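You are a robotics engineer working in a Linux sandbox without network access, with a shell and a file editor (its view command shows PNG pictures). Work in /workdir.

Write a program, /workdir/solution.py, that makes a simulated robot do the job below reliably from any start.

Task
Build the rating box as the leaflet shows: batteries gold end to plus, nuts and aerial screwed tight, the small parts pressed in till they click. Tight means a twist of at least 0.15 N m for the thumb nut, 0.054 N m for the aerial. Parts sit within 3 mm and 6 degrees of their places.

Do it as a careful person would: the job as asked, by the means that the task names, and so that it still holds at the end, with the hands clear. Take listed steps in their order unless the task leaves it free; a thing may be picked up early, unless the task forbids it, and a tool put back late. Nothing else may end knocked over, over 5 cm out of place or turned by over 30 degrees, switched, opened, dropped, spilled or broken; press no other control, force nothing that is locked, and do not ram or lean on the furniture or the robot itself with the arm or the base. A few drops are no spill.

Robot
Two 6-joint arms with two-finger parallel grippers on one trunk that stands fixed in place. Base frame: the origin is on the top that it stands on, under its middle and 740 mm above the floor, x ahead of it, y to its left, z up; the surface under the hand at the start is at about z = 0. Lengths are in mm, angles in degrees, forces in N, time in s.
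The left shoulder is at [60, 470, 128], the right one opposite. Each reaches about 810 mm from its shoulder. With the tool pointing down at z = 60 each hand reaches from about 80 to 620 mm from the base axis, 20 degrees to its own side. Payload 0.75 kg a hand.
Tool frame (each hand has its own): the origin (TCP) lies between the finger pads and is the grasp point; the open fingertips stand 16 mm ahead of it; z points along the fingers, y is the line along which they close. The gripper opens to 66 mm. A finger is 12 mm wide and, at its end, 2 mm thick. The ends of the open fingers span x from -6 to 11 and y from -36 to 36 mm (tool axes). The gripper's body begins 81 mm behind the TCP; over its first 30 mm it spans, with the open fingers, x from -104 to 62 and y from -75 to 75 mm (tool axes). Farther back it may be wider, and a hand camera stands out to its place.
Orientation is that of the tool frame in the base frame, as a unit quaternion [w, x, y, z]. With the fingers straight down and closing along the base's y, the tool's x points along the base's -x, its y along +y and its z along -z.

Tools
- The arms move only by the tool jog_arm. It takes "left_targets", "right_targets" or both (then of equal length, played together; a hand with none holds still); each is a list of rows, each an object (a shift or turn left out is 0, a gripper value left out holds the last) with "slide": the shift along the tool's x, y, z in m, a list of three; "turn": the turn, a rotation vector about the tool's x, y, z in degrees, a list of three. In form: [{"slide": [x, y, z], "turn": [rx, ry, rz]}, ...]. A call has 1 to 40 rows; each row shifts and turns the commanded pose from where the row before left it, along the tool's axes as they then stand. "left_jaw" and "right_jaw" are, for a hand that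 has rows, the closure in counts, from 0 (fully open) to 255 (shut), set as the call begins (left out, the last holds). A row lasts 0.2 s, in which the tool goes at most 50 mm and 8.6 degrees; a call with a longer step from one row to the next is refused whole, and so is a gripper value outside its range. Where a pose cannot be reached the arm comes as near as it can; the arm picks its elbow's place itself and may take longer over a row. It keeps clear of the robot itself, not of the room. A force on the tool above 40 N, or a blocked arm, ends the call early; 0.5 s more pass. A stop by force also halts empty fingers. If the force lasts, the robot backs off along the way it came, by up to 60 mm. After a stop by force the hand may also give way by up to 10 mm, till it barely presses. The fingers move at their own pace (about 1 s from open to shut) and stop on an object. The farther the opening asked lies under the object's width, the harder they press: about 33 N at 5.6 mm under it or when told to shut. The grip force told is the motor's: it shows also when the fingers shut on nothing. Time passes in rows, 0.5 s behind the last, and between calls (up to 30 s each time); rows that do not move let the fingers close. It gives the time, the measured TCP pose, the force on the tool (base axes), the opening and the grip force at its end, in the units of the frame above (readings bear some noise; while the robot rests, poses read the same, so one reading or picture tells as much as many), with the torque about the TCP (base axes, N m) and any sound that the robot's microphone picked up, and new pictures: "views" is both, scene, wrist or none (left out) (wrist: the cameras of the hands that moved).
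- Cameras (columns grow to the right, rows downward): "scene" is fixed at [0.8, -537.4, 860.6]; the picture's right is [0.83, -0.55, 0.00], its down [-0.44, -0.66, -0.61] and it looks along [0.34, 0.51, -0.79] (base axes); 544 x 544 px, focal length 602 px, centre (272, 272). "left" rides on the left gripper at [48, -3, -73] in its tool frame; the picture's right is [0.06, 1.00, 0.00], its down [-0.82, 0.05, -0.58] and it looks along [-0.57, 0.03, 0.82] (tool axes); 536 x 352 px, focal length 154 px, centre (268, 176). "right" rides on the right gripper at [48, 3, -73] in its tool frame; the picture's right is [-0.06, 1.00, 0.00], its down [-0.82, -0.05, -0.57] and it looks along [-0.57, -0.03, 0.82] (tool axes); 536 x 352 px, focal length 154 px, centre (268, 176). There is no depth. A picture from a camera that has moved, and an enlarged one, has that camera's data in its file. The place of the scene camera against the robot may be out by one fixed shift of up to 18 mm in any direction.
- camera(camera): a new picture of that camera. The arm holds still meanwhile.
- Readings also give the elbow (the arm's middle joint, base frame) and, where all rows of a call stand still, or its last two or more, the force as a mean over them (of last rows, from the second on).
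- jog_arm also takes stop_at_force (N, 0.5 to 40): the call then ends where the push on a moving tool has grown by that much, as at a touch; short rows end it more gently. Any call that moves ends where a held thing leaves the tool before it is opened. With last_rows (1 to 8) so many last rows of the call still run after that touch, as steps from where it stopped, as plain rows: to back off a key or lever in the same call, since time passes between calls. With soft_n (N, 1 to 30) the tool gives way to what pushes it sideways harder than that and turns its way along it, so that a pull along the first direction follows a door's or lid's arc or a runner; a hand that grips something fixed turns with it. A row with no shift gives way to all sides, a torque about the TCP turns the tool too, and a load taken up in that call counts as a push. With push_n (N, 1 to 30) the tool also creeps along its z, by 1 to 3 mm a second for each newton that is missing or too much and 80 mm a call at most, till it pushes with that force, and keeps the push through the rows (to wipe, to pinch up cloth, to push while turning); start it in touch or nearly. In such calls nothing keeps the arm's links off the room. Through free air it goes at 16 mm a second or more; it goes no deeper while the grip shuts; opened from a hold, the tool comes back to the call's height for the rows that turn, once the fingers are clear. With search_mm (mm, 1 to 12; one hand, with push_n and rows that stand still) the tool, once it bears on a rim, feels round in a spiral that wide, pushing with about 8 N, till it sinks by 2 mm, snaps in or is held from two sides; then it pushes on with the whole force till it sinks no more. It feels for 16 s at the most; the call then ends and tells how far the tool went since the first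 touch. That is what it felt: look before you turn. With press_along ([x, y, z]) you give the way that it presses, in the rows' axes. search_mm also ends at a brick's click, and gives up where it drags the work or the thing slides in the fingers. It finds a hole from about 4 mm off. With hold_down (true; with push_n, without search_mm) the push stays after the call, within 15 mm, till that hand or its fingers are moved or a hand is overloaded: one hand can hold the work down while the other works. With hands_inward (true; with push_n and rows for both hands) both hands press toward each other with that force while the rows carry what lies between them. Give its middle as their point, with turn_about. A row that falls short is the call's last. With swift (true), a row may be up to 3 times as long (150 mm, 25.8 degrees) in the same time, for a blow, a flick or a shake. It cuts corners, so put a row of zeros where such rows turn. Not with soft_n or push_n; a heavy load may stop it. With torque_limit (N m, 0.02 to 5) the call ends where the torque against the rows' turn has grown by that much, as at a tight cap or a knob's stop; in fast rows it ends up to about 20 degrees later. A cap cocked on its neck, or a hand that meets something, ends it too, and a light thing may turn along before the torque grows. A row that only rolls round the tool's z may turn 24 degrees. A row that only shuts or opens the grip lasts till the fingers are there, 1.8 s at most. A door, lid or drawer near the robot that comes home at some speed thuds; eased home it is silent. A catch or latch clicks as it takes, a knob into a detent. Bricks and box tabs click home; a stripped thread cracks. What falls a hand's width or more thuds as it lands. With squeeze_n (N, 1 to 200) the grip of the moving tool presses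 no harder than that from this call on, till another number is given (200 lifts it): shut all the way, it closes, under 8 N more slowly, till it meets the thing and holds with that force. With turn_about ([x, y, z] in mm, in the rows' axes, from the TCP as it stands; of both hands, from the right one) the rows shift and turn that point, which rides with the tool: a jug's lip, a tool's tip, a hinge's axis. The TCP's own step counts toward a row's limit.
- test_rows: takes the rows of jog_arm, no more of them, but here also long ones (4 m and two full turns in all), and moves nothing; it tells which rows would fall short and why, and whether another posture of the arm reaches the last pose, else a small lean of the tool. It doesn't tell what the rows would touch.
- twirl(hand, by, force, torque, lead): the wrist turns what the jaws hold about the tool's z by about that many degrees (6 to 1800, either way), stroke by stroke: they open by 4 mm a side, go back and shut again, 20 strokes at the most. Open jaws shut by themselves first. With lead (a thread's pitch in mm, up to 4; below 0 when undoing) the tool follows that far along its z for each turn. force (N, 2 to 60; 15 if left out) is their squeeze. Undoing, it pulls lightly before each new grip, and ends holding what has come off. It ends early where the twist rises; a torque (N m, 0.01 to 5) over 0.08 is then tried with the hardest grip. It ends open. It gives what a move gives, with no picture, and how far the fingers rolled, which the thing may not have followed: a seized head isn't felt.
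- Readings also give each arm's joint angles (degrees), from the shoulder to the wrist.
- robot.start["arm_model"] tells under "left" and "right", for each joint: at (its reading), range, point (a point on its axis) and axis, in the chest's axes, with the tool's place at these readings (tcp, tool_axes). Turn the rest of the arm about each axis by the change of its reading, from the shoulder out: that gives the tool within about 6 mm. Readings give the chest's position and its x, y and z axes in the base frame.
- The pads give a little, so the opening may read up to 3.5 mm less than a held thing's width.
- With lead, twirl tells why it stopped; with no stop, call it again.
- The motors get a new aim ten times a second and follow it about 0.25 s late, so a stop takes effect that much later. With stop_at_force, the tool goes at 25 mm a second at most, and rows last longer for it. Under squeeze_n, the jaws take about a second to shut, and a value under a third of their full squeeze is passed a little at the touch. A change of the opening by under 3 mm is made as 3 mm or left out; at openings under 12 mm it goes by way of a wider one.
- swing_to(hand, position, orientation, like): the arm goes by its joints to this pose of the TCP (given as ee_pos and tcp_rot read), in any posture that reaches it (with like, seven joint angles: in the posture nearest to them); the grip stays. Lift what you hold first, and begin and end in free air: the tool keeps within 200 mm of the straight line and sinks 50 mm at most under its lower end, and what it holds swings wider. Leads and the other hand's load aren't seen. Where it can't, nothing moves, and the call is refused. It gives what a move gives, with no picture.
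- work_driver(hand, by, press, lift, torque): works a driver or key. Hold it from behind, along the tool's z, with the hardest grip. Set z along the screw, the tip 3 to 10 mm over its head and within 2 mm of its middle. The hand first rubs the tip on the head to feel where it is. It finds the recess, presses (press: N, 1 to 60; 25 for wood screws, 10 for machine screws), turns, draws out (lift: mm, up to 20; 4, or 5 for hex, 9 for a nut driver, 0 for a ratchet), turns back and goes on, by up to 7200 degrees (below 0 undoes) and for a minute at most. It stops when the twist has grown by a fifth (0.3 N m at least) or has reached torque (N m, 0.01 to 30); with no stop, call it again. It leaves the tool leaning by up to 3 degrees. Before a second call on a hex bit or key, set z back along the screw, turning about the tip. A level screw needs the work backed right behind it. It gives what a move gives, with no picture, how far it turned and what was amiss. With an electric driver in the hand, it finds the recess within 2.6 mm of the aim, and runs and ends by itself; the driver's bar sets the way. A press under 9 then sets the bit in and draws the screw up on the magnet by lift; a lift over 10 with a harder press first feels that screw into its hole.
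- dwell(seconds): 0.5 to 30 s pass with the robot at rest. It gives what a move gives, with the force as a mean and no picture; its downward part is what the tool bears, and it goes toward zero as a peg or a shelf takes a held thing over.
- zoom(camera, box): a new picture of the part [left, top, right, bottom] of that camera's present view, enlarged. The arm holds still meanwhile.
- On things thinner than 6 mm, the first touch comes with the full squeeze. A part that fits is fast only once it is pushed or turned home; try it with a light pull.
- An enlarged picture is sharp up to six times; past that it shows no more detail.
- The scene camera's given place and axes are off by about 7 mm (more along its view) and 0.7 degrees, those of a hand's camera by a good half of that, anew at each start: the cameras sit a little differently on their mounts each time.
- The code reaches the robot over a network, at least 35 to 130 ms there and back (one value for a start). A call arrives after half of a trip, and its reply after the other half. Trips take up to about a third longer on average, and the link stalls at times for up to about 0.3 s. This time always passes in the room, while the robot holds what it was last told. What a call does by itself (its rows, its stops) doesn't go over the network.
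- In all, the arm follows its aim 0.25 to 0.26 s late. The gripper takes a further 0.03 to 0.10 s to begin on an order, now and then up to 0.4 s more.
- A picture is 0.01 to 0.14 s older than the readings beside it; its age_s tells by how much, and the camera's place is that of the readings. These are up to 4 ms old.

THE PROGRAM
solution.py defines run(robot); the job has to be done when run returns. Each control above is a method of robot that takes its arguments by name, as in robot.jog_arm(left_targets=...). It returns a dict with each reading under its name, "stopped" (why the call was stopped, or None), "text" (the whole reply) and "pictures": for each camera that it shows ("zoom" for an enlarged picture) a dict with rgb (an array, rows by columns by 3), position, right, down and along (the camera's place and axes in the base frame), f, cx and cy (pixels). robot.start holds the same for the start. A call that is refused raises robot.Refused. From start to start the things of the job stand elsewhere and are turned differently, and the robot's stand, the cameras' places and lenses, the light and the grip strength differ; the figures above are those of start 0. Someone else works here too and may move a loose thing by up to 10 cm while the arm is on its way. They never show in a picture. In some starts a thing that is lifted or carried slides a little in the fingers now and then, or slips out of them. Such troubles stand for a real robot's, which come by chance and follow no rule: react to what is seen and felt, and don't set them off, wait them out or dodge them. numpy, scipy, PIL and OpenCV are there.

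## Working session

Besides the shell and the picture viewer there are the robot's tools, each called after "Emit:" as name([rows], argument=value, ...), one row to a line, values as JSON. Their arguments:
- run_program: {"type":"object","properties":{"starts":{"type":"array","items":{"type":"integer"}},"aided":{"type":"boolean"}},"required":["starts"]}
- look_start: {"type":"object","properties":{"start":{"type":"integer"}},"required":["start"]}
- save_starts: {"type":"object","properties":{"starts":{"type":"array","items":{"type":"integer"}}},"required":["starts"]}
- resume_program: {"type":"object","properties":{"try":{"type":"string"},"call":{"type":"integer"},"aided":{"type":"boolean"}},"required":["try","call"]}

Start 0 reads:
time_s: 0.0
left_ee_pos: [328.3, 129.0, 212.3]
left_tcp_rot: [-0.007, 0.002, 1.0, 0.009]
left_wrist_force: [-0.6, 0.6, -0.2]
left_wrist_torque: [-0.01, -0.01, 0.01]
left_opening: 65.9
left_grip_force: 0.0
left_joint angles: [51.8, 15.7, 0.0, 72.2, 0.0, 93.4, 51.5]
left_elbow: [146.0, 361.0, 401.0]
right_ee_pos: [324.1, -137.0, 212.1]
right_tcp_rot: [-0.006, -0.003, 1.0, -0.009]
right_wrist_force: [0.4, 0.5, 0.6]
right_wrist_torque: [-0.02, 0.0, 0.01]
right_opening: 65.9
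right_grip_force: 0.0
right_joint angles: [51.6, 13.9, 0.0, 74.8, 0.0, 92.6, 51.1]
right_elbow: [140.0, -368.1, 405.1]
chest position: [0.0, 0.0, 128.1]
chest axes: [[1.0, -0.0004, 0.0], [0.0004, 1.0, 0.0], [0.0, 0.0, 1.0]]
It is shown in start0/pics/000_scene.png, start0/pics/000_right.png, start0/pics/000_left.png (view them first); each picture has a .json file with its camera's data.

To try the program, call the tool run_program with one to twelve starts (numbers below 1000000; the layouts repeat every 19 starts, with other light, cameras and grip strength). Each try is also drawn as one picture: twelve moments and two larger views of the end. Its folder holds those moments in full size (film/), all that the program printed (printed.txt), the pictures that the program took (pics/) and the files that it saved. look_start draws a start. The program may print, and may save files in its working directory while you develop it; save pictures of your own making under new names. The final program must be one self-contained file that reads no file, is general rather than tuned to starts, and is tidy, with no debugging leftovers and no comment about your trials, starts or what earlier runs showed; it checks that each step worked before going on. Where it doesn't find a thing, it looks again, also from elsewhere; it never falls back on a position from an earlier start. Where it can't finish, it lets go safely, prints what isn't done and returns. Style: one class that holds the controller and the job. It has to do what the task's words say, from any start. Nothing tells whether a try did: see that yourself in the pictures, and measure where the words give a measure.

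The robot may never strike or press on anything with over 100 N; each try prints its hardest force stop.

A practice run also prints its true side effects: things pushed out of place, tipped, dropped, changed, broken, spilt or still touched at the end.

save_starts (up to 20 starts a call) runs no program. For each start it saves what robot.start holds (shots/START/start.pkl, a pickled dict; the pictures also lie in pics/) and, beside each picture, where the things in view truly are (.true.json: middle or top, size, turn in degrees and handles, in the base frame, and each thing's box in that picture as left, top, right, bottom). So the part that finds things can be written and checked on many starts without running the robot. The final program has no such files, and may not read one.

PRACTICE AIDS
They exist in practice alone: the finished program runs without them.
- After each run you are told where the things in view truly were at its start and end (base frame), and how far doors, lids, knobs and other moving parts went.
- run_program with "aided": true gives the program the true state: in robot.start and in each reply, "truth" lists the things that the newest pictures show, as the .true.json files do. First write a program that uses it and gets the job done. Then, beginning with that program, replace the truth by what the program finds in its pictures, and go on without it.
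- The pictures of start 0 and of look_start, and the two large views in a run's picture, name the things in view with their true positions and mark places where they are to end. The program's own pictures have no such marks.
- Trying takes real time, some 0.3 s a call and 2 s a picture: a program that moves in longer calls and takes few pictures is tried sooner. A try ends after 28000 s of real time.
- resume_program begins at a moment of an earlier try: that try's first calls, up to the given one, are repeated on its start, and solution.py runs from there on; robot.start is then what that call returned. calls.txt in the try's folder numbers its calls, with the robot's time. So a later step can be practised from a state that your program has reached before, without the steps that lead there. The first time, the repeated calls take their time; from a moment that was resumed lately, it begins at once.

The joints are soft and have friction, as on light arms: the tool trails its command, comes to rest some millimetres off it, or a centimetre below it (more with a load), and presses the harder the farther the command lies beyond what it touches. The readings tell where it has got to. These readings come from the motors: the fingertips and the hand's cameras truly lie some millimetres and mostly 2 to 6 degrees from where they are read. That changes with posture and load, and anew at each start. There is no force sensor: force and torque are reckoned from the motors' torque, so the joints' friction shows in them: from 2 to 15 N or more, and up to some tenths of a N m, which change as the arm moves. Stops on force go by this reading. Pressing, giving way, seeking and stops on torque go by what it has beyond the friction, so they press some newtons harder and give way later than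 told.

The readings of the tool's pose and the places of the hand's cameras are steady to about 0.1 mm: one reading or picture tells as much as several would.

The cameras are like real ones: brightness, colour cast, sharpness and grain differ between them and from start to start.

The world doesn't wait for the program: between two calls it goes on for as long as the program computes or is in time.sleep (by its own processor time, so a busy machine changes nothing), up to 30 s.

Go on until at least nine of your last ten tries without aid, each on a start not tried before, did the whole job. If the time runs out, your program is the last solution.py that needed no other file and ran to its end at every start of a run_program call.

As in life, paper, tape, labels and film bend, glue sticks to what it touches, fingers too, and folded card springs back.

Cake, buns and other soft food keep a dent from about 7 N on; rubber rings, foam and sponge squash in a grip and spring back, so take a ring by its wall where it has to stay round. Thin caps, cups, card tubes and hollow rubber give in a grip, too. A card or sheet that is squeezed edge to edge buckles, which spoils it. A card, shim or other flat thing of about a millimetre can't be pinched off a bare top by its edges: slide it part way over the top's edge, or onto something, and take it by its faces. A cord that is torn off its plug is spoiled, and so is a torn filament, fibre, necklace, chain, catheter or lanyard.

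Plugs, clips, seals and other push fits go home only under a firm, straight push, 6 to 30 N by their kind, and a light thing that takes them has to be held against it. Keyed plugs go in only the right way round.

```bash
cd /workdir; ls -laR . | head -60; cat start0/pics/*.json; nproc; free -g; python3 -V; pip list 2>/dev/null | head -50
```

```text
.:
total 16
drwxr-xr-x  4 agent agent 4096 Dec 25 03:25 .
drwxr-xr-x 22 root  root  4096 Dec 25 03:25 ..
drwxr-xr-x  2 agent agent 4096 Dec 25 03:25 pics
drwxr-xr-x  3 agent agent 4096 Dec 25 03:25 start0

./pics:
total 8
drwxr-xr-x 2 agent agent 4096 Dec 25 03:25 .
drwxr-xr-x 4 agent agent 4096 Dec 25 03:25 ..

./start0:
total 12
drwxr-xr-x 3 agent agent 4096 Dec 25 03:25 .
drwxr-xr-x 4 agent agent 4096 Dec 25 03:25 ..
drwxr-xr-x 2 agent agent 4096 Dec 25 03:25 pics

./start0/pics:
total 1064
drwxr-xr-x 2 agent agent   4096 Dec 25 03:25 .
drwxr-xr-x 3 agent agent   4096 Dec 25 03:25 ..
-rw-r--r-- 1 agent agent    194 Jan  1  1970 000_left.json
-rw-r--r-- 1 agent agent 295839 Jan  1  1970 000_left.png
-rw-r--r-- 1 agent agent    197 Jan  1  1970 000_right.json
-rw-r--r-- 1 agent agent 285256 Jan  1  1970 000_right.png
-rw-r--r-- 1 agent agent    194 Jan  1  1970 000_scene.json
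-rw-r--r-- 1 agent agent 479393 Jan  1  1970 000_scene.png
{"position": [282.2, 125.2, 285.7], "right": [-0.0529, 0.9984, 0.0184], "down": [0.8247, 0.0332, 0.5647], "along": [0.5632, 0.045, -0.8251], "f": 153.5, "cx": 268.0, "cy": 176.0, "age_s": 0.028}{"position": [277.3, -133.1, 286.5], "right": [0.0536, 0.9984, -0.0168], "down": [0.8245, -0.0347, 0.5648], "along": [0.5634, -0.0441, -0.825], "f": 153.5, "cx": 268.0, "cy": 176.0, "age_s": 0.041}{"position": [0.8, -537.4, 860.6], "right": [0.8336, -0.5524, 0.0], "down": [-0.4381, -0.6612, -0.6089], "along": [0.3363, 0.5076, -0.7932], "f": 601.5, "cx": 272.0, "cy": 272.0, "age_s": 0.032}2
               total        used        free      shared  buff/cache   available
Mem:               3           0           3           0           0           3
Swap:              0           0           0
Python 3.13.15
```

View /workdir/start0/pics/000_scene.png

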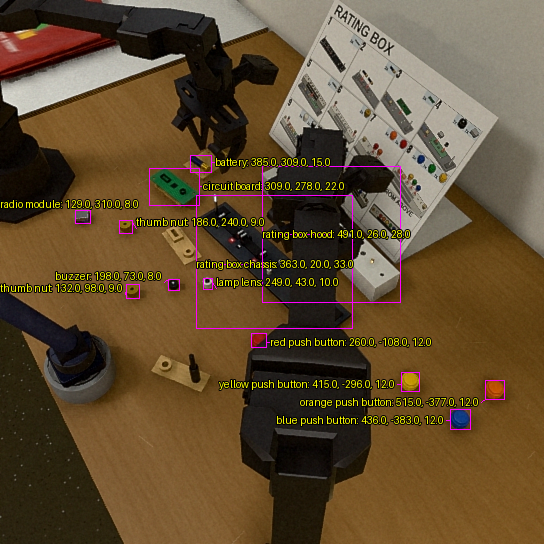

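View /workdir/start0/pics/000_right.png

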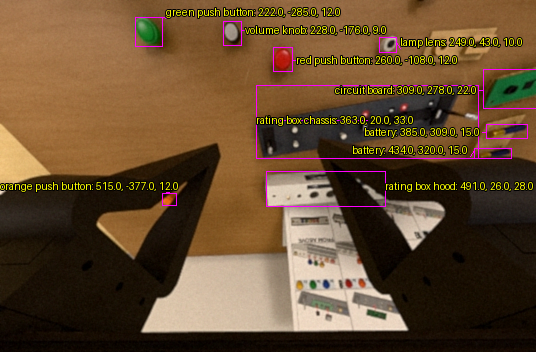

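View /workdir/start0/pics/000_left.png

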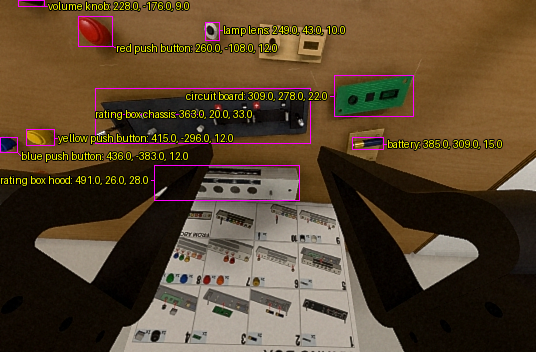

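Emit:
save_starts(starts=[0,1,2,3,4,5,6,7,8,9,10,11,12,13,14,15,16,17,18])

```text
shots/0: start.pkl, pics/000_scene.true.json, pics/000_right.true.json, pics/000_left.true.json
shots/1: start.pkl, pics/000_scene.true.json, pics/000_right.true.json, pics/000_left.true.json
shots/2: start.pkl, pics/000_scene.true.json, pics/000_right.true.json, pics/000_left.true.json
shots/3: start.pkl, pics/000_scene.true.json, pics/000_right.true.json, pics/000_left.true.json
shots/4: start.pkl, pics/000_scene.true.json, pics/000_right.true.json, pics/000_left.true.json
shots/5: start.pkl, pics/000_scene.true.json, pics/000_right.true.json, pics/000_left.true.json
shots/6: start.pkl, pics/000_scene.true.json, pics/000_right.true.json, pics/000_left.true.json
shots/7: start.pkl, pics/000_scene.true.json, pics/000_right.true.json, pics/000_left.true.json
shots/8: start.pkl, pics/000_scene.true.json, pics/000_right.true.json, pics/000_left.true.json
shots/9: start.pkl, pics/000_scene.true.json, pics/000_right.true.json, pics/000_left.true.json
shots/10: start.pkl, pics/000_scene.true.json, pics/000_right.true.json, pics/000_left.true.json
shots/11: start.pkl, pics/000_scene.true.json, pics/000_right.true.json, pics/000_left.true.json
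shots/12: start.pkl, pics/000_scene.true.json, pics/000_right.true.json, pics/000_left.true.json
shots/13: start.pkl, pics/000_scene.true.json, pics/000_right.true.json, pics/000_left.true.json
shots/14: start.pkl, pics/000_scene.true.json, pics/000_right.true.json, pics/000_left.true.json
shots/15: start.pkl, pics/000_scene.true.json, pics/000_right.true.json, pics/000_left.true.json
shots/16: start.pkl, pics/000_scene.true.json, pics/000_right.true.json, pics/000_left.true.json
shots/17: start.pkl, pics/000_scene.true.json, pics/000_right.true.json, pics/000_left.true.json
shots/18: start.pkl, pics/000_scene.true.json, pics/000_right.true.json, pics/000_left.true.json
```

```bash
cd /workdir; ls shots/0 shots/0/pics; python3 -c "
import json,pickle
for c in ['scene','left','right']:
    d=json.load(open(f'shots/0/pics/000_{c}.true.json'))
    print(c)
    for t in (d if isinstance(d,list) else d.items()): print(t)
s=pickle.load(open('shots/0/start.pkl','rb'))
for k,v in s.items():
    if k!='pictures': print(k, v)
print({k:{a:(b if a!='rgb' else b.shape) for a,b in v.items()} for k,v in s['pictures'].items()})
"; python3 -c "
import numpy,scipy,PIL,cv2;print(numpy.__version__,scipy.__version__,PIL.__version__,cv2.__version__)"; which gcc g++ cc; python3 -c "help('modules')" 2>/dev/null | tr -s ' \n' ' ' | cut -c1-100 >/dev/null; ls $(python3 -c "import numpy,os;print(os.path.dirname(os.path.dirname(numpy.__file__)))")
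```

```text
shots/0:
pics
start.pkl

shots/0/pics:
000_left.json
000_left.png
000_left.true.json
000_right.json
000_right.png
000_right.true.json
000_scene.json
000_scene.png
000_scene.true.json
scene
('time_s', 0.0)
('things', [{'name': 'rating box chassis', 'centre': [363.0, 20.0, 33.0], 'size': [344.0, 72.0, 65.0], 'yaw': -83.0, 'tilt': 0, 'foot_top_z': [0.0, 65.0], 'box': [196, 195, 352, 328]}, {'name': 'circuit board', 'centre': [309.0, 278.0, 22.0], 'size': [104.0, 42.0, 8.0], 'yaw': -78.0, 'tilt': 0, 'foot_top_z': [18.0, 26.0], 'box': [149, 168, 199, 205]}, {'name': 'rating box hood', 'centre': [491.0, 26.0, 28.0], 'size': [334.0, 56.0, 55.0], 'yaw': -88.0, 'tilt': 0, 'foot_top_z': [0.0, 55.0], 'box': [262, 166, 400, 302]}, {'name': 'battery', 'centre': [385.0, 309.0, 15.0], 'size': [50.0, 14.0, 14.0], 'yaw': -77.0, 'tilt': 10, 'foot_top_z': [7.0, 23.0], 'box': [190, 155, 211, 172]}, {'name': 'battery', 'centre': [434.0, 320.0, 15.0], 'size': [50.0, 14.0, 14.0], 'yaw': -77.0, 'tilt': 10, 'foot_top_z': [7.0, 23.0]}, {'name': 'radio module', 'centre': [129.0, 310.0, 8.0], 'size': [26.0, 22.0, 16.0], 'yaw': -27.0, 'tilt': 0, 'foot_top_z': [0.0, 16.0], 'box': [75, 210, 90, 223]}, {'name': 'buzzer', 'centre': [198.0, 73.0, 8.0], 'size': [18.0, 18.0, 15.0], 'yaw': -68.0, 'tilt': 0, 'foot_top_z': [0.0, 15.0], 'box': [168, 279, 179, 290]}, {'name': 'thumb nut', 'centre': [132.0, 98.0, 9.0], 'size': [22.0, 22.0, 18.0], 'yaw': 162.0, 'tilt': 0, 'foot_top_z': [0.0, 18.0], 'box': [126, 284, 139, 298]}, {'name': 'thumb nut', 'centre': [186.0, 240.0, 9.0], 'size': [22.0, 22.0, 18.0], 'yaw': -13.0, 'tilt': 0, 'foot_top_z': [0.0, 18.0], 'box': [119, 220, 132, 233]}, {'name': 'red push button', 'centre': [260.0, -108.0, 12.0], 'size': [27.0, 27.0, 24.0], 'yaw': -95.0, 'tilt': 0,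 'foot_top_z': [0.0, 24.0], 'box': [251, 333, 266, 347]}, {'name': 'orange push button', 'centre': [515.0, -377.0, 12.0], 'size': [27.0, 27.0, 24.0], 'yaw': 170.0, 'tilt': 0, 'foot_top_z': [0.0, 24.0], 'box': [485, 380, 504, 399]}, {'name': 'yellow push button', 'centre': [415.0, -296.0, 12.0], 'size': [27.0, 27.0, 24.0], 'yaw': 139.0, 'tilt': 0, 'foot_top_z': [0.0, 24.0], 'box': [401, 372, 419, 391]}, {'name': 'green push button', 'centre': [222.0, -285.0, 12.0], 'size': [27.0, 27.0, 24.0], 'yaw': 146.0, 'tilt': 0, 'foot_top_z': [0.0, 24.0]}, {'name': 'blue push button', 'centre': [436.0, -383.0, 12.0], 'size': [27.0, 27.0, 24.0], 'yaw': 160.0, 'tilt': 0, 'foot_top_z': [0.0, 24.0], 'box': [450, 409, 470, 429]}, {'name': 'volume knob', 'centre': [228.0, -176.0, 9.0], 'size': [21.0, 21.0, 18.0], 'yaw': -62.0, 'tilt': 0, 'foot_top_z': [0.0, 18.0]}, {'name': 'lamp lens', 'centre': [249.0, 43.0, 10.0], 'size': [16.0, 16.0, 20.0], 'yaw': -14.0, 'tilt': 180, 'foot_top_z': [0.0, 20.0], 'box': [203, 278, 212, 289]}])
left
('time_s', 0.0)
('things', [{'name': 'rating box chassis', 'centre': [363.0, 20.0, 33.0], 'size': [344.0, 72.0, 65.0], 'yaw': -83.0, 'tilt': 0, 'foot_top_z': [0.0, 65.0], 'box': [95, 88, 310, 143]}, {'name': 'circuit board', 'centre': [309.0, 278.0, 22.0], 'size': [104.0, 42.0, 8.0], 'yaw': -78.0, 'tilt': 0, 'foot_top_z': [18.0, 26.0], 'box': [334, 75, 413, 116]}, {'name': 'rating box hood', 'centre': [491.0, 26.0, 28.0], 'size': [334.0, 56.0, 55.0], 'yaw': -88.0, 'tilt': 0, 'foot_top_z': [0.0, 55.0], 'box': [154, 165, 299, 200]}, {'name': 'battery', 'centre': [385.0, 309.0, 15.0], 'size': [50.0, 14.0, 14.0], 'yaw': -77.0, 'tilt': 10, 'foot_top_z': [7.0, 23.0], 'box': [352, 137, 383, 149]}, {'name': 'battery', 'centre': [434.0, 320.0, 15.0], 'size': [50.0, 14.0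, 14.0], 'yaw': -77.0, 'tilt': 10, 'foot_top_z': [7.0, 23.0]}, {'name': 'radio module', 'centre': [129.0, 310.0, 8.0], 'size': [26.0, 22.0, 16.0], 'yaw': -27.0, 'tilt': 0, 'foot_top_z': [0.0, 16.0]}, {'name': 'buzzer', 'centre': [198.0, 73.0, 8.0], 'size': [18.0, 18.0, 15.0], 'yaw': -68.0, 'tilt': 0, 'foot_top_z': [0.0, 15.0]}, {'name': 'thumb nut', 'centre': [132.0, 98.0, 9.0], 'size': [22.0, 22.0, 18.0], 'yaw': 162.0, 'tilt': 0, 'foot_top_z': [0.0, 18.0]}, {'name': 'thumb nut', 'centre': [186.0, 240.0, 9.0], 'size': [22.0, 22.0, 18.0], 'yaw': -13.0, 'tilt': 0, 'foot_top_z': [0.0, 18.0]}, {'name': 'red push button', 'centre': [260.0, -108.0, 12.0], 'size': [27.0, 27.0, 24.0], 'yaw': -95.0, 'tilt': 0, 'foot_top_z': [0.0, 24.0], 'box': [78, 16, 112, 46]}, {'name': 'orange push button', 'centre': [515.0, -377.0, 12.0], 'size': [27.0, 27.0, 24.0], 'yaw': 170.0, 'tilt': 0, 'foot_top_z': [0.0, 24.0]}, {'name': 'yellow push button', 'centre': [415.0, -296.0, 12.0], 'size': [27.0, 27.0, 24.0], 'yaw': 139.0, 'tilt': 0, 'foot_top_z': [0.0, 24.0], 'box': [26, 129, 54, 145]}, {'name': 'green push button', 'centre': [222.0, -285.0, 12.0], 'size': [27.0, 27.0, 24.0], 'yaw': 146.0, 'tilt': 0, 'foot_top_z': [0.0, 24.0]}, {'name': 'blue push button', 'centre': [436.0, -383.0, 12.0], 'size': [27.0, 27.0, 24.0], 'yaw': 160.0, 'tilt': 0, 'foot_top_z': [0.0, 24.0], 'box': [0, 137, 17, 152]}, {'name': 'volume knob', 'centre': [228.0, -176.0, 9.0], 'size': [21.0, 21.0, 18.0], 'yaw': -62.0, 'tilt': 0, 'foot_top_z': [0.0, 18.0], 'box': [18, 0, 44, 6]}, {'name': 'lamp lens', 'centre': [249.0, 43.0, 10.0], 'size': [16.0, 16.0, 20.0], 'yaw': -14.0, 'tilt': 180, 'foot_top_z': [0.0, 20.0], 'box': [205, 22, 219, 40]}])
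right
('time_s', 0.0)
('things', [{'name': 'rating box chassis', 'centre': [363.0, 20.0, 33.0], 'size': [344.0, 72.0, 65.0], 'yaw': -83.0, 'tilt': 0, 'foot_top_z': [0.0, 65.0], 'box': [256, 85, 478, 158]}, {'name': 'circuit board', 'centre': [309.0, 278.0, 22.0], 'size': [104.0, 42.0, 8.0], 'yaw': -78.0, 'tilt': 0, 'foot_top_z': [18.0, 26.0], 'box': [483, 69, 536, 108]}, {'name': 'rating box hood', 'centre': [491.0, 26.0, 28.0], 'size': [334.0, 56.0, 55.0], 'yaw': -88.0, 'tilt': 0, 'foot_top_z': [0.0, 55.0], 'box': [266, 171, 385, 206]}, {'name': 'battery', 'centre': [385.0, 309.0, 15.0], 'size': [50.0, 14.0, 14.0], 'yaw': -77.0, 'tilt': 10, 'foot_top_z': [7.0, 23.0], 'box': [486, 124, 527, 138]}, {'name': 'battery', 'centre': [434.0, 320.0, 15.0], 'size': [50.0, 14.0, 14.0], 'yaw': -77.0, 'tilt': 10, 'foot_top_z': [7.0, 23.0], 'box': [474, 148, 511, 158]}, {'name': 'radio module', 'centre': [129.0, 310.0, 8.0], 'size': [26.0, 22.0, 16.0], 'yaw': -27.0, 'tilt': 0, 'foot_top_z': [0.0, 16.0]}, {'name': 'buzzer', 'centre': [198.0, 73.0, 8.0], 'size': [18.0, 18.0, 15.0], 'yaw': -68.0, 'tilt': 0, 'foot_top_z': [0.0, 15.0]}, {'name': 'thumb nut', 'centre': [132.0, 98.0, 9.0], 'size': [22.0, 22.0, 18.0], 'yaw': 162.0, 'tilt': 0, 'foot_top_z': [0.0, 18.0]}, {'name': 'thumb nut', 'centre': [186.0, 240.0, 9.0], 'size': [22.0, 22.0, 18.0], 'yaw': -13.0, 'tilt': 0, 'foot_top_z': [0.0, 18.0]}, {'name': 'red push button', 'centre': [260.0, -108.0, 12.0], 'size': [27.0, 27.0, 24.0], 'yaw': -95.0, 'tilt': 0, 'foot_top_z': [0.0, 24.0], 'box': [273, 47, 292, 71]}, {'name': 'orange push button', 'centre': [515.0, -377.0, 12.0], 'size': [27.0, 27.0, 24.0], 'yaw': 170.0, 'tilt': 0, 'foot_top_z': [0.0, 24.0], 'box': [162, 193, 176, 205]}, {'name': 'yellow push button', 'centre': [415.0, -296.0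, 12.0], 'size': [27.0, 27.0, 24.0], 'yaw': 139.0, 'tilt': 0, 'foot_top_z': [0.0, 24.0]}, {'name': 'green push button', 'centre': [222.0, -285.0, 12.0], 'size': [27.0, 27.0, 24.0], 'yaw': 146.0, 'tilt': 0, 'foot_top_z': [0.0, 24.0], 'box': [135, 17, 162, 46]}, {'name': 'blue push button', 'centre': [436.0, -383.0, 12.0], 'size': [27.0, 27.0, 24.0], 'yaw': 160.0, 'tilt': 0, 'foot_top_z': [0.0, 24.0]}, {'name': 'volume knob', 'centre': [228.0, -176.0, 9.0], 'size': [21.0, 21.0, 18.0], 'yaw': -62.0, 'tilt': 0, 'foot_top_z': [0.0, 18.0], 'box': [223, 21, 241, 45]}, {'name': 'lamp lens', 'centre': [249.0, 43.0, 10.0], 'size': [16.0, 16.0, 20.0], 'yaw': -14.0, 'tilt': 180, 'foot_top_z': [0.0, 20.0], 'box': [379, 37, 396, 52]}])
stopped None
text time_s: 0.0
left_ee_pos: [328.3, 129.0, 212.3]
left_tcp_rot: [-0.007, 0.002, 1.0, 0.009]
left_wrist_force: [-0.6, 0.6, -0.2]
left_wrist_torque: [-0.01, -0.01, 0.01]
left_opening: 65.9
left_grip_force: 0.0
left_joint angles: [51.8, 15.7, 0.0, 72.2, 0.0, 93.4, 51.5]
left_elbow: [146.0, 361.0, 401.0]
right_ee_pos: [324.1, -137.0, 212.1]
right_tcp_rot: [-0.006, -0.003, 1.0, -0.009]
right_wrist_force: [0.4, 0.5, 0.6]
right_wrist_torque: [-0.02, 0.0, 0.01]
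right_opening: 65.9
right_grip_force: 0.0
right_joint angles: [51.6, 13.9, 0.0, 74.8, 0.0, 92.6, 51.1]
right_elbow: [140.0, -368.1, 405.1]
chest position: [0.0, 0.0, 128.1]
chest axes: [[1.0, -0.0004, 0.0], [0.0004, 1.0, 0.0], [0.0, 0.0, 1.0]]
time_s 0.0
left_ee_pos [328.3, 129.0, 212.3]
left_tcp_rot [-0.007, 0.002, 1.0, 0.009]
left_wrist_force [-0.6, 0.6, -0.2]
left_wrist_torque [-0.01, -0.01, 0.01]
left_opening 65.9
left_grip_force 0.0
left_joint angles [51.8, 15.7, 0.0, 72.2, 0.0, 93.4, 51.5]
left_elbow [146.0, 361.0, 401.0]
right_ee_pos [324.1, -137.0, 212.1]
right_tcp_rot [-0.006, -0.003, 1.0, -0.009]
right_wrist_force [0.4, 0.5, 0.6]
right_wrist_torque [-0.02, 0.0, 0.01]
right_opening 65.9
right_grip_force 0.0
right_joint angles [51.6, 13.9, 0.0, 74.8, 0.0, 92.6, 51.1]
right_elbow [140.0, -368.1, 405.1]
chest position [0.0, 0.0, 128.1]
chest axes [[1.0, -0.0004, 0.0], [0.0004, 1.0, 0.0], [0.0, 0.0, 1.0]]
arm_model {'left': {'at': [51.81, 15.65, 0.0, 72.24, 0.03, 93.36, 51.45], 'range': [[-175.0, 175.0], [-104.0, 70.0], [0.0, 0.0], [2.0, 178.0], [-175.0, 175.0], [-105.0, 126.0], [-175.0, 175.0]], 'point': [[60.0, 470.0, -48.0], [60.0, 470.0, 0.0], [60.0, 470.0, 0.0], [145.5, 361.3, 272.8], [269.1, 204.2, 280.2], [330.8, 125.7, 283.9], [329.4, 127.4, 179.1]], 'axis': [[0.0, 0.0, -1.0], [0.786, 0.6182, 0.0], [0.0, 0.0, 0.0], [0.786, 0.6182, 0.0], [-0.6178, 0.7855, -0.0367], [0.786, 0.6182, -0.0006], [0.0139, -0.0168, 0.9998]], 'slides': [False, False, False, False, False, False, False], 'tcp': [328.1, 129.0, 84.2], 'tool_axes': [[-0.9999, 0.0054, 0.0132], [0.0056, 0.9998, 0.0168], [-0.0132, 0.0168, -0.9998]]}, 'right': {'at': [51.59, 13.86, 0.0, 74.83, 0.0, 92.58, 51.13], 'range': [[-175.0, 175.0], [-104.0, 70.0], [0.0, 0.0], [2.0, 178.0], [-175.0, 175.0], [-105.0, 126.0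], [-175.0, 175.0]], 'point': [[60.0, -470.0, -48.0], [60.0, -470.0, 0.0], [60.0, -470.0, 0.0], [140.6, -368.4, 277.0], [264.8, -211.7, 281.6], [326.9, -133.4, 283.9], [325.5, -135.2, 179.2]], 'axis': [[0.0, 0.0, 1.0], [-0.7835, 0.6213, 0.0], [0.0, 0.0, 0.0], [-0.7835, 0.6213, 0.0], [0.6212, 0.7833, 0.0229], [-0.7835, 0.6213, 0.0], [-0.0137, -0.0173, -0.9998]], 'slides': [False, False, False, False, False, False, False], 'tcp': [324.2, -136.8, 84.2], 'tool_axes': [[-0.9999, -0.0071, 0.0131], [-0.0073, 0.9998, -0.0172], [-0.013, -0.0173, -0.9998]]}}
{'scene': {'position': array([ 8.000e-01, -5.374e+02,  8.606e+02]), 'right': array([ 0.8336, -0.5524,  0.    ]), 'down': array([-0.4381, -0.6612, -0.6089]), 'along': array([ 0.3363,  0.5076, -0.7932]), 'f': 601.5, 'cx': 272.0, 'cy': 272.0, 'age_s': 0.032, 'rgb': (544, 544, 3)}, 'right': {'position': array([ 277.3, -133.1,  286.5]), 'right': array([ 0.0536,  0.9984, -0.0168]), 'down': array([ 0.8245, -0.0347,  0.5648]), 'along': array([ 0.5634, -0.0441, -0.825 ]), 'f': 153.5, 'cx': 268.0, 'cy': 176.0, 'age_s': 0.041, 'rgb': (352, 536, 3)}, 'left': {'position': array([282.2, 125.2, 285.7]), 'right': array([-0.0529,  0.9984,  0.0184]), 'down': array([0.8247, 0.0332, 0.5647]), 'along': array([ 0.5632,  0.045 , -0.8251]), 'f': 153.5, 'cx': 268.0, 'cy': 176.0, 'age_s': 0.028, 'rgb': (352, 536, 3)}}
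2.3.5 1.16.1 12.3.0 4.12.0
OpenGL
PIL
__pycache__
absl
absl_py-2.2.2.dist-info
etils
etils-1.12.0.dist-info
fsspec
fsspec-2024.12.0.dist-info
glfw
glfw-2.10.0.dist-info
importlib_resources
importlib_resources-6.4.4.dist-info
mujoco
mujoco-3.10.0.dist-info
mujoco.libs
numpy
numpy-2.3.5.dist-info
numpy.libs
pillow-12.3.0.dist-info
pillow.libs
pyopengl-3.1.10.dist-info
scipy
scipy-1.16.1.dist-info
scipy.libs
typing_extensions-4.15.0.dist-info
typing_extensions.py
zipp
zipp-3.21.0.dist-infowhich: no gcc in (/usr/local/sbin:/usr/local/bin:/usr/sbin:/usr/bin:/sbin:/bin)
which: no g++ in (/usr/local/sbin:/usr/local/bin:/usr/sbin:/usr/bin:/sbin:/bin)
which: no cc in (/usr/local/sbin:/usr/local/bin:/usr/sbin:/usr/bin:/sbin:/bin)
```

Emit:
look_start(start=1)

```text
time_s: 0.0
left_ee_pos: [394.6, 469.7, 201.8]
left_tcp_rot: [-0.01, 0.002, 1.0, 0.001]
left_wrist_force: [-0.4, 0.2, 1.2]
left_wrist_torque: [-0.02, -0.02, -0.01]
left_opening: 65.9
left_grip_force: 0.1
left_joint angles: [0.1, -3.7, 0.0, 99.4, -0.1, 85.5, -0.2]
left_elbow: [100.0, 470.0, 431.0]
right_ee_pos: [291.1, -433.3, 318.5]
right_tcp_rot: [-0.007, 0.0, 1.0, -0.002]
right_wrist_force: [0.6, 0.1, 1.0]
right_wrist_torque: [0.01, 0.01, 0.01]
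right_opening: 65.9
right_grip_force: 0.0
right_joint angles: [9.1, -20.5, 0.0, 93.4, -0.1, 108.1, 9.1]
right_elbow: [10.8, -478.1, 429.9]
chest position: [0.1, -0.1, 128.0]
chest axes: [[1.0, -0.0004, 0.0], [0.0004, 1.0, 0.0], [0.0, 0.0, 1.0]]
pictures: runs/002_start1/pics/000_scene.png, runs/002_start1/pics/000_right.png, runs/002_start1/pics/000_left.png
```

```bash
cd /workdir; mkdir -p v; python3 -c "
from PIL import Image
W=Image.new('RGB',(544*3,544*2))
for i in range(6):
    W.paste(Image.open(f'shots/{i+1}/pics/000_scene.png'),(544*(i%3),544*(i//3)))
W.save('v/a.png')
"
python3 -c "
import json,pickle
for s in range(19):
    d=json.load(open(f'shots/{s}/pics/000_scene.true.json'))
    p=pickle.load(open(f'shots/{s}/start.pkl','rb'))
    print(s,p['pictures']['scene']['position'],round(p['pictures']['scene']['f']),p['pictures']['left']['f'],p['left_ee_pos'],p['chest position'],[ (t['centre'][:2],t['yaw']) for t in d['things'][:3]], len(d['things']))
"
```

```text
0 [ 8.000e-01 -5.374e+02  8.606e+02] 602 153.5 [328.3, 129.0, 212.3] [0.0, 0.0, 128.1] [([363.0, 20.0], -83.0), ([309.0, 278.0], -78.0), ([491.0, 26.0], -88.0)] 16
1 [-65.6 562.9 854.9] 478 153.5 [394.6, 469.7, 201.8] [0.1, -0.1, 128.0] [([321.0, -67.0], -92.0), ([206.0, 241.0], -110.0), ([423.0, -17.0], -92.0)] 16
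2 [-252.1 -471.4  676.4] 634 153.5 [317.0, 157.2, 278.9] [0.1, -0.1, 128.0] [([296.0, 46.0], 90.0), ([232.0, 347.0], -108.0), ([393.0, 8.0], 89.0)] 16
3 [  96.7  -21.5 1053.5] 549 153.5 [293.4, 199.0, 273.9] [0.2, 0.1, 128.0] [([315.0, 88.0], -88.0), ([178.0, 341.0], -75.0), ([408.0, -7.0], -92.0)] 16
4 [-65.3 183.  991.7] 518 153.5 [319.2, 152.1, 270.0] [-0.1, -0.1, 127.9] [([241.0, -2.0], -88.0), ([174.0, 294.0], -122.0), ([397.0, -5.0], -93.0)] 16
5 [-184.8  662.  1027.9] 747 153.5 [350.7, 31.2, 210.4] [-0.1, -0.0, 127.8] [([340.0, -39.0], -90.0), ([148.0, 224.0], -124.0), ([440.0, -80.0], -90.0)] 16
6 [-246.9  499.7  761.5] 535 153.5 [375.2, 182.2, 212.7] [-0.1, -0.1, 128.0] [([211.0, 63.0], 96.0), ([33.0, 296.0], -67.0), ([331.0, 32.0], -92.0)] 16
7 [-545.3 1096.3 1174.6] 747 153.5 [296.5, 194.5, 262.7] [-0.2, 0.1, 128.1] [([346.0, 82.0], -96.0), ([307.0, 442.0], -93.0), ([479.0, 155.0], 92.0)] 16
8 [-341.1 -539.3 1173.7] 747 153.5 [329.0, 126.7, 212.0] [0.1, -0.1, 128.1] [([327.0, -10.0], -89.0), ([170.0, 259.0], -69.0), ([447.0, -172.0], -77.0)] 16
9 [-311.6  940.3 1386.3] 747 153.5 [346.8, 66.6, 234.7] [-0.1, -0.0, 128.0] [([315.0, -30.0], -90.0), ([248.0, 297.0], -91.0), ([422.0, 10.0], -81.0)] 16
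10 [-143.1  760.5 1046.1] 747 153.5 [287.2, 4.7, 210.6] [-0.2, 0.1, 128.1] [([360.0, -35.0], -95.0), ([228.0, 239.0], -108.0), ([511.0, -85.0], -89.0)] 16
11 [-74.2 770.2 966.8] 747 153.5 [287.3, 9.2, 210.3] [0.1, -0.2, 128.0] [([311.0, -77.0], -92.0), ([135.0, 97.0], -105.0), ([440.0, -80.0], -90.0)] 16
12 [-233.3  912.   922.1] 747 153.5 [328.3, 259.0, 265.3] [-0.2, -0.0, 128.2] [([354.0, 19.0], -94.0), ([182.0, 265.0], -107.0), ([459.0, 56.0], -89.0)] 16
13 [-301.5  514.9  637.5] 647 153.5 [400.5, 259.7, 212.5] [-0.0, 0.1, 127.9] [([273.0, 67.0], -91.0), ([192.0, 282.0], -94.0), ([414.0, -116.0], 98.0)] 16
14 [-253.4  702.6 1153.3] 650 153.5 [346.8, 233.2, 246.5] [-0.0, 0.2, 128.1] [([362.0, 137.0], -88.0), ([207.0, 428.0], -95.0), ([485.0, 165.0], 89.0)] 16
15 [-176.1  684.8 1059.9] 747 153.5 [334.3, 114.8, 237.8] [0.1, 0.2, 127.8] [([340.0, -32.0], 92.0), ([247.0, 323.0], -69.0), ([440.0, 70.0], -90.0)] 16
16 [-271.  -491.7  868.1] 658 153.5 [357.2, 216.8, 212.5] [0.1, -0.0, 128.0] [([265.0, 20.0], -90.0), ([167.0, 269.0], -61.0), ([379.0, -244.0], 91.0)] 16
17 [-257.4  774.6 1133.5] 651 153.5 [413.0, 345.3, 213.3] [0.0, -0.0, 128.1] [([359.0, 139.0], -101.0), ([275.0, 411.0], -77.0), ([480.0, 79.0], -90.0)] 16
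18 [-159.2  656.6 1106.9] 747 153.5 [347.2, 60.9, 211.6] [0.0, 0.1, 128.1] [([361.0, -28.0], 97.0), ([174.0, 254.0], -88.0), ([481.0, 40.0], -91.0)] 16
```

View /workdir/v/a.png

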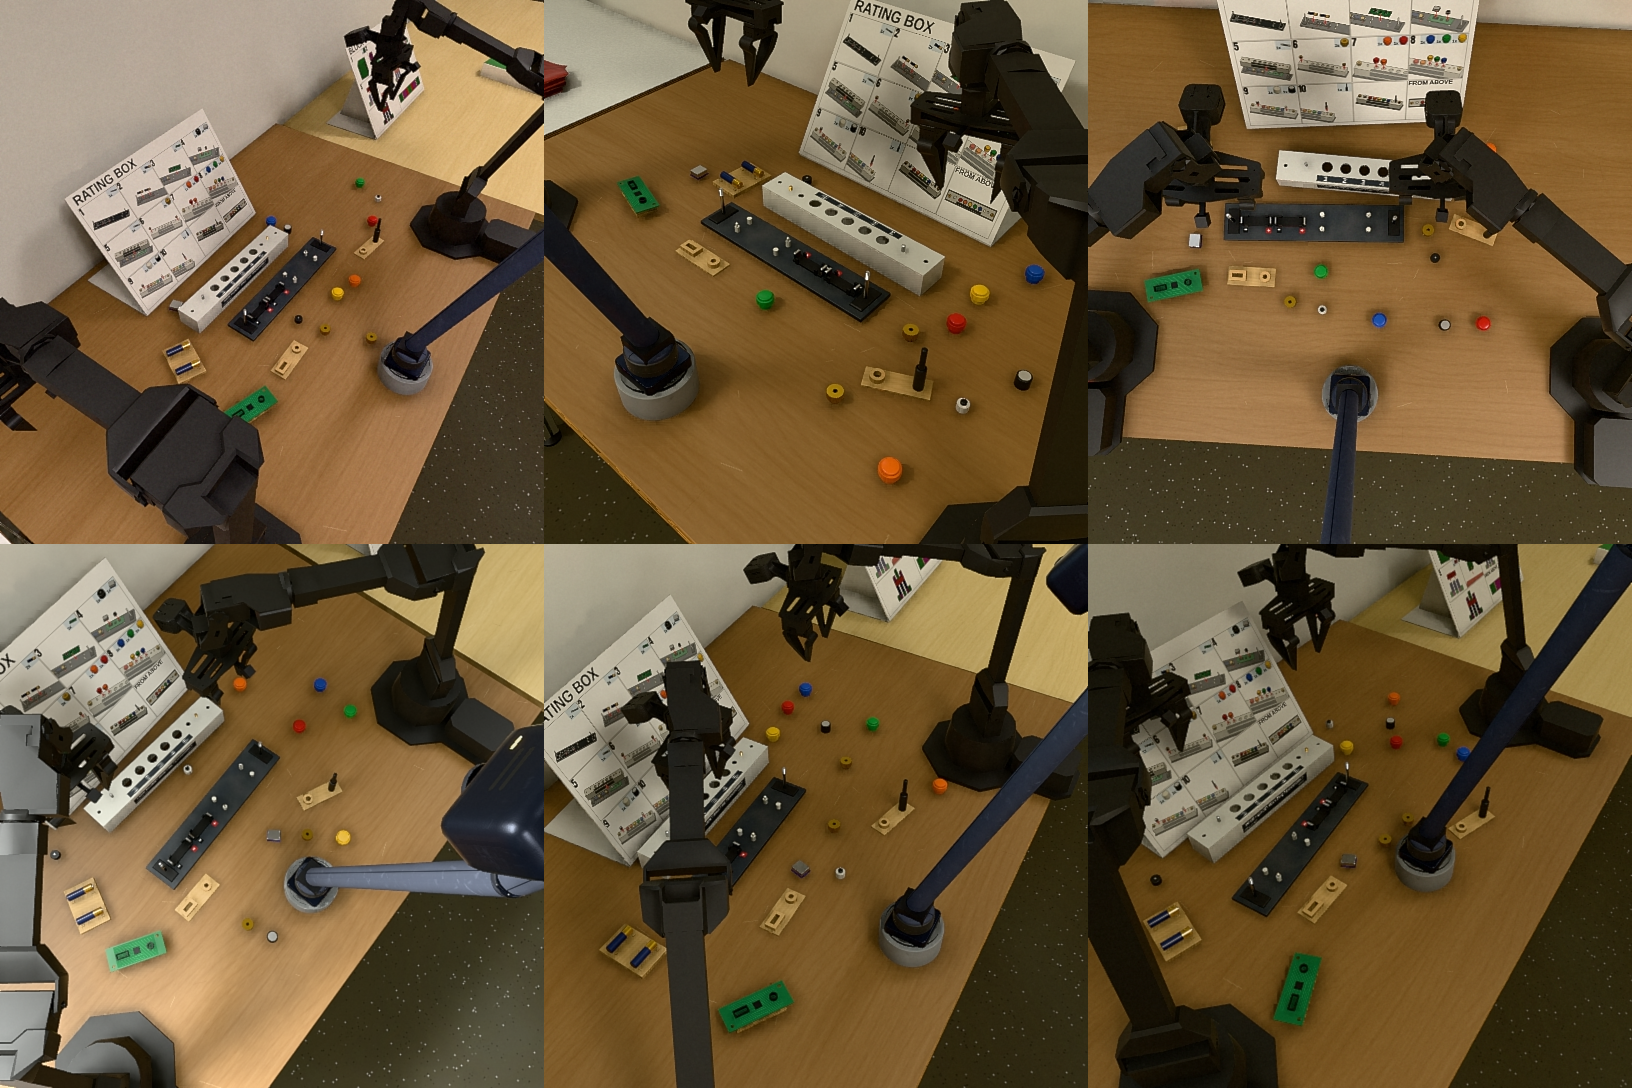

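```bash
cd /workdir; cat > solution.py <<'EOF'
import numpy as np
from PIL import Image
from scipy.spatial.transform import Rotation as Rot
def Rq(q): return Rot.from_quat([q[1],q[2],q[3],q[0]]).as_matrix()
def proj(c,p):
    d=np.array(p)-c['position']
    return c['cx']+c['f']*(d@c['right'])/(d@c['along']), c['cy']+c['f']*(d@c['down'])/(d@c['along'])
def run(robot):
    s=robot.start
    for t in s['truth'] if isinstance(s['truth'],list) else s['truth'].items(): print(t)
    r=robot.jog_arm(left_targets=[{'slide':[0.02,0.045,-0.01]}]*6,right_targets=[{'slide':[0.02,-0.045,-0.01]}]*6,views='both')
    print(r['text'])
    n=0
    for y in (0,70):
        for x in (125,215,305):
            r=robot.zoom(camera='scene',box=[x,y,x+90,y+70])
    print(r['text'])
    print({k:v for k,v in r['pictures']['zoom'].items() if k!='rgb'}, r['pictures']['zoom']['rgb'].shape)
    r=robot.zoom(camera='scene',box=[120,0,400,140])
    r=robot.zoom(camera='scene',box=[130,140,230,260])
    r=robot.zoom(camera='scene',box=[220,140,320,260])
    r=robot.zoom(camera='scene',box=[300,140,400,260])
    print({k:v for k,v in r['pictures']['zoom'].items() if k!='rgb'}, r['pictures']['zoom']['rgb'].shape)
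EOF
```

```text
(no output)
```

Emit:
run_program(starts=[3], aided=true)

```text
start 3: the program crashed; ended at 0 s after 1 calls; force stops 0; side effects: none; picture: runs/003_start3/film.png
truly, at the start (base frame, mm): rating box chassis middle [315.0, 88.0, 33.0], turned -88.0 degrees; circuit board middle [178.0, 341.0, 22.0], turned -75.0 degrees; rating box hood middle [408.0, -7.0, 28.0], turned -92.0 degrees; battery middle [430.0, 322.0, 15.0], turned -77.0 degrees; battery middle [479.0, 334.0, 15.0], turned -77.0 degrees; radio module middle [266.0, 311.0, 8.0], turned 0.0 degrees; buzzer middle [258.0, -146.0, 8.0], turned -137.0 degrees; thumb nut middle [310.0, -130.0, 9.0], turned 48.0 degrees; thumb nut middle [160.0, 122.0, 9.0], turned 67.0 degrees; red push button middle [140.0, -239.0, 12.0], turned -126.0 degrees; orange push button middle [473.0, -240.0, 12.0], turned 63.0 degrees; yellow push button middle [385.0, -293.0, 12.0], turned 105.0 degrees; green push button middle [220.0, 68.0, 12.0], turned -22.0 degrees; blue push button middle [135.0, -46.0, 12.0], turned 28.0 degrees; volume knob middle [133.0, -169.0, 9.0], turned -47.0 degrees; lamp lens middle [149.0, 61.0, 10.0], turned 150.0 degrees
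truly, at the end (base frame, mm): rating box chassis middle [315.0, 88.0, 33.0], turned -88.0 degrees; circuit board middle [178.0, 341.0, 22.0], turned -75.0 degrees; rating box hood middle [408.0, -7.0, 28.0], turned -92.0 degrees; battery middle [430.0, 322.0, 15.0], turned -77.0 degrees; battery middle [479.0, 334.0, 15.0], turned -77.0 degrees; radio module middle [266.0, 311.0, 8.0], turned 0.0 degrees; buzzer middle [258.0, -146.0, 8.0], turned -137.0 degrees; thumb nut middle [310.0, -130.0, 9.0], turned 48.0 degrees; thumb nut middle [160.0, 122.0, 9.0], turned 67.0 degrees; red push button middle [140.0, -239.0, 12.0], turned -126.0 degrees; orange push button middle [473.0, -240.0, 12.0], turned 63.0 degrees; yellow push button middle [385.0, -293.0, 12.0], turned 105.0 degrees; green push button middle [220.0, 68.0, 12.0], turned -22.0 degrees; blue push button middle [135.0, -46.0, 12.0], turned 28.0 degrees; volume knob middle [133.0, -169.0, 9.0], turned -47.0 degrees; lamp lens middle [149.0, 61.0, 10.0], turned 150.0 degrees
'yaw': -92.0, 'tilt': 0, 'foot_top_z': [0.0, 55.0]}
{'name': 'battery', 'centre': [430.0, 322.0, 15.0], 'size': [50.0, 14.0, 14.0], 'yaw': -77.0, 'tilt': 10, 'foot_top_z': [7.0, 23.0]}
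{'name': 'battery', 'centre': [479.0, 334.0, 15.0], 'size': [50.0, 14.0, 14.0], 'yaw': -77.0, 'tilt': 10, 'foot_top_z': [7.0, 23.0]}
{'name': 'radio module', 'centre': [266.0, 311.0, 8.0], 'size': [26.0, 22.0, 16.0], 'yaw': 0.0, 'tilt': 0, 'foot_top_z': [0.0, 16.0]}
{'name': 'buzzer', 'centre': [258.0, -146.0, 8.0], 'size': [18.0, 18.0, 15.0], 'yaw': -137.0, 'tilt': 0, 'foot_top_z': [0.0, 15.0]}
{'name': 'thumb nut', 'centre': [310.0, -130.0, 9.0], 'size': [22.0, 22.0, 18.0], 'yaw': 48.0, 'tilt': 0, 'foot_top_z': [0.0, 18.0]}
{'name': 'thumb nut', 'centre': [160.0, 122.0, 9.0], 'size': [22.0, 22.0, 18.0], 'yaw': 67.0, 'tilt': 0, 'foot_top_z': [0.0, 18.0]}
{'name': 'red push button', 'centre': [140.0, -239.0, 12.0], 'size': [27.0, 27.0, 24.0], 'yaw': -126.0, 'tilt': 0, 'foot_top_z': [0.0, 24.0]}
{'name': 'orange push button', 'centre': [473.0, -240.0, 12.0], 'size': [27.0, 27.0, 24.0], 'yaw': 63.0, 'tilt': 0, 'foot_top_z': [0.0, 24.0]}
{'name': 'yellow push button', 'centre': [385.0, -293.0, 12.0], 'size': [27.0, 27.0, 24.0], 'yaw': 105.0, 'tilt': 0, 'foot_top_z': [0.0, 24.0]}
{'name': 'green push button', 'centre': [220.0, 68.0, 12.0], 'size': [27.0, 27.0, 24.0], 'yaw': -22.0, 'tilt': 0, 'foot_top_z': [0.0, 24.0]}
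{'name': 'blue push button', 'centre': [135.0, -46.0, 12.0], 'size': [27.0, 27.0, 24.0], 'yaw': 28.0, 'tilt': 0, 'foot_top_z': [0.0, 24.0]}
{'name': 'volume knob', 'centre': [133.0, -169.0, 9.0], 'size': [21.0, 21.0, 18.0], 'yaw': -47.0, 'tilt': 0, 'foot_top_z': [0.0, 18.0]}
{'name': 'lamp lens', 'centre': [149.0, 61.0, 10.0], 'size': [16.0, 16.0, 20.0], 'yaw': 150.0, 'tilt': 180, 'foot_top_z': [0.0, 20.0]}
Traceback (most recent call last):
  File "solution.py", line 11, in run
    r=robot.jog_arm(left_targets=[{'slide':[0.02,0.045,-0.01]}]*6,right_targets=[{'slide':[0.02,-0.045,-0.01]}]*6,views='both')
Refused: row 1 steps farther than a row can; nothing moved
```

```bash
cd /workdir; sed -i 's/0.02,0.045,-0.01/0.015,0.04,-0.01/; s/0.02,-0.045,-0.01/0.015,-0.04,-0.01/; /truth/d' solution.py
```

```text
(no output)
```

Emit:
run_program(starts=[3], aided=true)

```text
start 3: the program ran to its end; ended at 3 s after 11 calls; force stops 0; side effects: none; picture: runs/004_start3/film.png
truly, at the start (base frame, mm): rating box chassis middle [315.0, 88.0, 33.0], turned -88.0 degrees; circuit board middle [178.0, 341.0, 22.0], turned -75.0 degrees; rating box hood middle [408.0, -7.0, 28.0], turned -92.0 degrees; battery middle [430.0, 322.0, 15.0], turned -77.0 degrees; battery middle [479.0, 334.0, 15.0], turned -77.0 degrees; radio module middle [266.0, 311.0, 8.0], turned 0.0 degrees; buzzer middle [258.0, -146.0, 8.0], turned -137.0 degrees; thumb nut middle [310.0, -130.0, 9.0], turned 48.0 degrees; thumb nut middle [160.0, 122.0, 9.0], turned 67.0 degrees; red push button middle [140.0, -239.0, 12.0], turned -126.0 degrees; orange push button middle [473.0, -240.0, 12.0], turned 63.0 degrees; yellow push button middle [385.0, -293.0, 12.0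], turned 105.0 degrees; green push button middle [220.0, 68.0, 12.0], turned -22.0 degrees; blue push button middle [135.0, -46.0, 12.0], turned 28.0 degrees; volume knob middle [133.0, -169.0, 9.0], turned -47.0 degrees; lamp lens middle [149.0, 61.0, 10.0], turned 150.0 degrees
truly, at the end (base frame, mm): rating box chassis middle [315.0, 88.0, 33.0], turned -88.0 degrees; circuit board middle [178.0, 341.0, 22.0], turned -75.0 degrees; rating box hood middle [408.0, -7.0, 28.0], turned -92.0 degrees; battery middle [430.0, 322.0, 15.0], turned -77.0 degrees; battery middle [479.0, 334.0, 15.0], turned -77.0 degrees; radio module middle [266.0, 311.0, 8.0], turned 0.0 degrees; buzzer middle [258.0, -146.0, 8.0], turned -137.0 degrees; thumb nut middle [310.0, -130.0, 9.0], turned 48.0 degrees; thumb nut middle [160.0, 122.0, 9.0], turned 67.0 degrees; red push button middle [140.0, -239.0, 12.0], turned -126.0 degrees; orange push button middle [473.0, -240.0, 12.0], turned 63.0 degrees; yellow push button middle [385.0, -293.0, 12.0], turned 105.0 degrees; green push button middle [220.0, 68.0, 12.0], turned -22.0 degrees; blue push button middle [135.0, -46.0, 12.0], turned 28.0 degrees; volume knob middle [133.0, -169.0, 9.0], turned -47.0 degrees; lamp lens middle [149.0, 61.0, 10.0], turned 150.0 degrees
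time_s: 1.8
left_ee_pos: [205.7, 438.6, 338.2]
left_tcp_rot: [-0.003, 0.0, 1.0, 0.0]
left_wrist_force: [1.0, -0.4, 1.1]
left_wrist_torque: [-0.06, -0.04, 0.04]
left_opening: 66.0
left_grip_force: 0.2
left_joint angles: [12.0, -34.4, 0.0, 99.0, 0.1, 115.8, 11.9]
left_elbow: [-58.0, 495.1, 409.0]
right_ee_pos: [243.7, -361.1, 277.6]
right_tcp_rot: [-0.002, -0.002, 1.0, -0.003]
right_wrist_force: [0.7, 1.4, 0.7]
right_wrist_torque: [-0.01, 0.0, -0.02]
right_opening: 66.0
right_grip_force: 0.0
right_joint angles: [30.8, -26.4, 0.0, 106.0, -0.2, 100.8, 30.6]
right_elbow: [-9.1, -510.9, 422.9]
left joints allow a turn about the tool's z of: [180.0, -160.0]
right joints allow a turn about the tool's z of: [140.0, -200.0]
chest position: [0.2, 0.1, 128.0]
chest axes: [[1.0, 0.0, 0.0], [0.0, 1.0, 0.0], [0.0, 0.0, 1.0]]
6.04 times; it has an f, cx and cy of its own
{'position': array([  96.7,  -21.5, 1053.5]), 'right': array([ 0.0623, -0.9981,  0.    ]), 'down': array([-0.9923, -0.062 , -0.1072]), 'along': array([ 0.107 ,  0.0067, -0.9942]), 'f': 3317.0, 'cx': -199.5, 'cy': 1281.4, 'age_s': 0.039} (544, 544, 3)
{'position': array([  96.7,  -21.5, 1053.5]), 'right': array([ 0.0623, -0.9981,  0.    ]), 'down': array([-0.9923, -0.062 , -0.1072]), 'along': array([ 0.107 ,  0.0067, -0.9942]), 'f': 2487.8, 'cx': -81.6, 'cy': 598.4, 'age_s': 0.041} (544, 544, 3)
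```

```bash
cd /workdir; ls runs/004_start3 runs/004_start3/pics; cat runs/004_start3/calls.txt | cut -c1-200; cat > mont.py <<'EOF'
import sys
from PIL import Image
def mont(files,out,cols=3,scale=1.0):
    ims=[Image.open(f).convert('RGB') for f in files]
    ims=[i.resize((int(i.width*scale),int(i.height*scale)),Image.LANCZOS) for i in ims]
    w=max(i.width for i in ims);h=max(i.height for i in ims)
    rows=(len(ims)+cols-1)//cols
    W=Image.new('RGB',(w*cols,h*rows))
    for k,i in enumerate(ims): W.paste(i,(w*(k%cols),h*(k//cols)))
    W.save(out)
if __name__=='__main__':
    mont(sys.argv[3:],'v/a.png',int(sys.argv[1]),float(sys.argv[2]))
EOF
python3 mont.py 3 1 $(ls runs/004_start3/pics/*zoom*.png | head -6)
```

```text
runs/004_start3:
calls.txt
film
film.png
pics
printed.txt
solution.py

runs/004_start3/pics:
000_left.json
000_left.png
000_right.json
000_right.png
000_scene.json
000_scene.png
001_left.json
001_left.png
001_right.json
001_right.png
001_scene.json
001_scene.png
002_zoom.json
002_zoom.png
003_zoom.json
003_zoom.png
004_zoom.json
004_zoom.png
005_zoom.json
005_zoom.png
006_zoom.json
006_zoom.png
007_zoom.json
007_zoom.png
008_zoom.json
008_zoom.png
009_zoom.json
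009_zoom.png
010_zoom.json
010_zoom.png
011_zoom.json
011_zoom.png
1 1.8 s jog_arm
2 1.9 s zoom
3 2.0 s zoom
4 2.1 s zoom
5 2.2 s zoom
6 2.3 s zoom
7 2.4 s zoom
8 2.5 s zoom
9 2.6 s zoom
10 2.7 s zoom
11 2.8 s zoom
```

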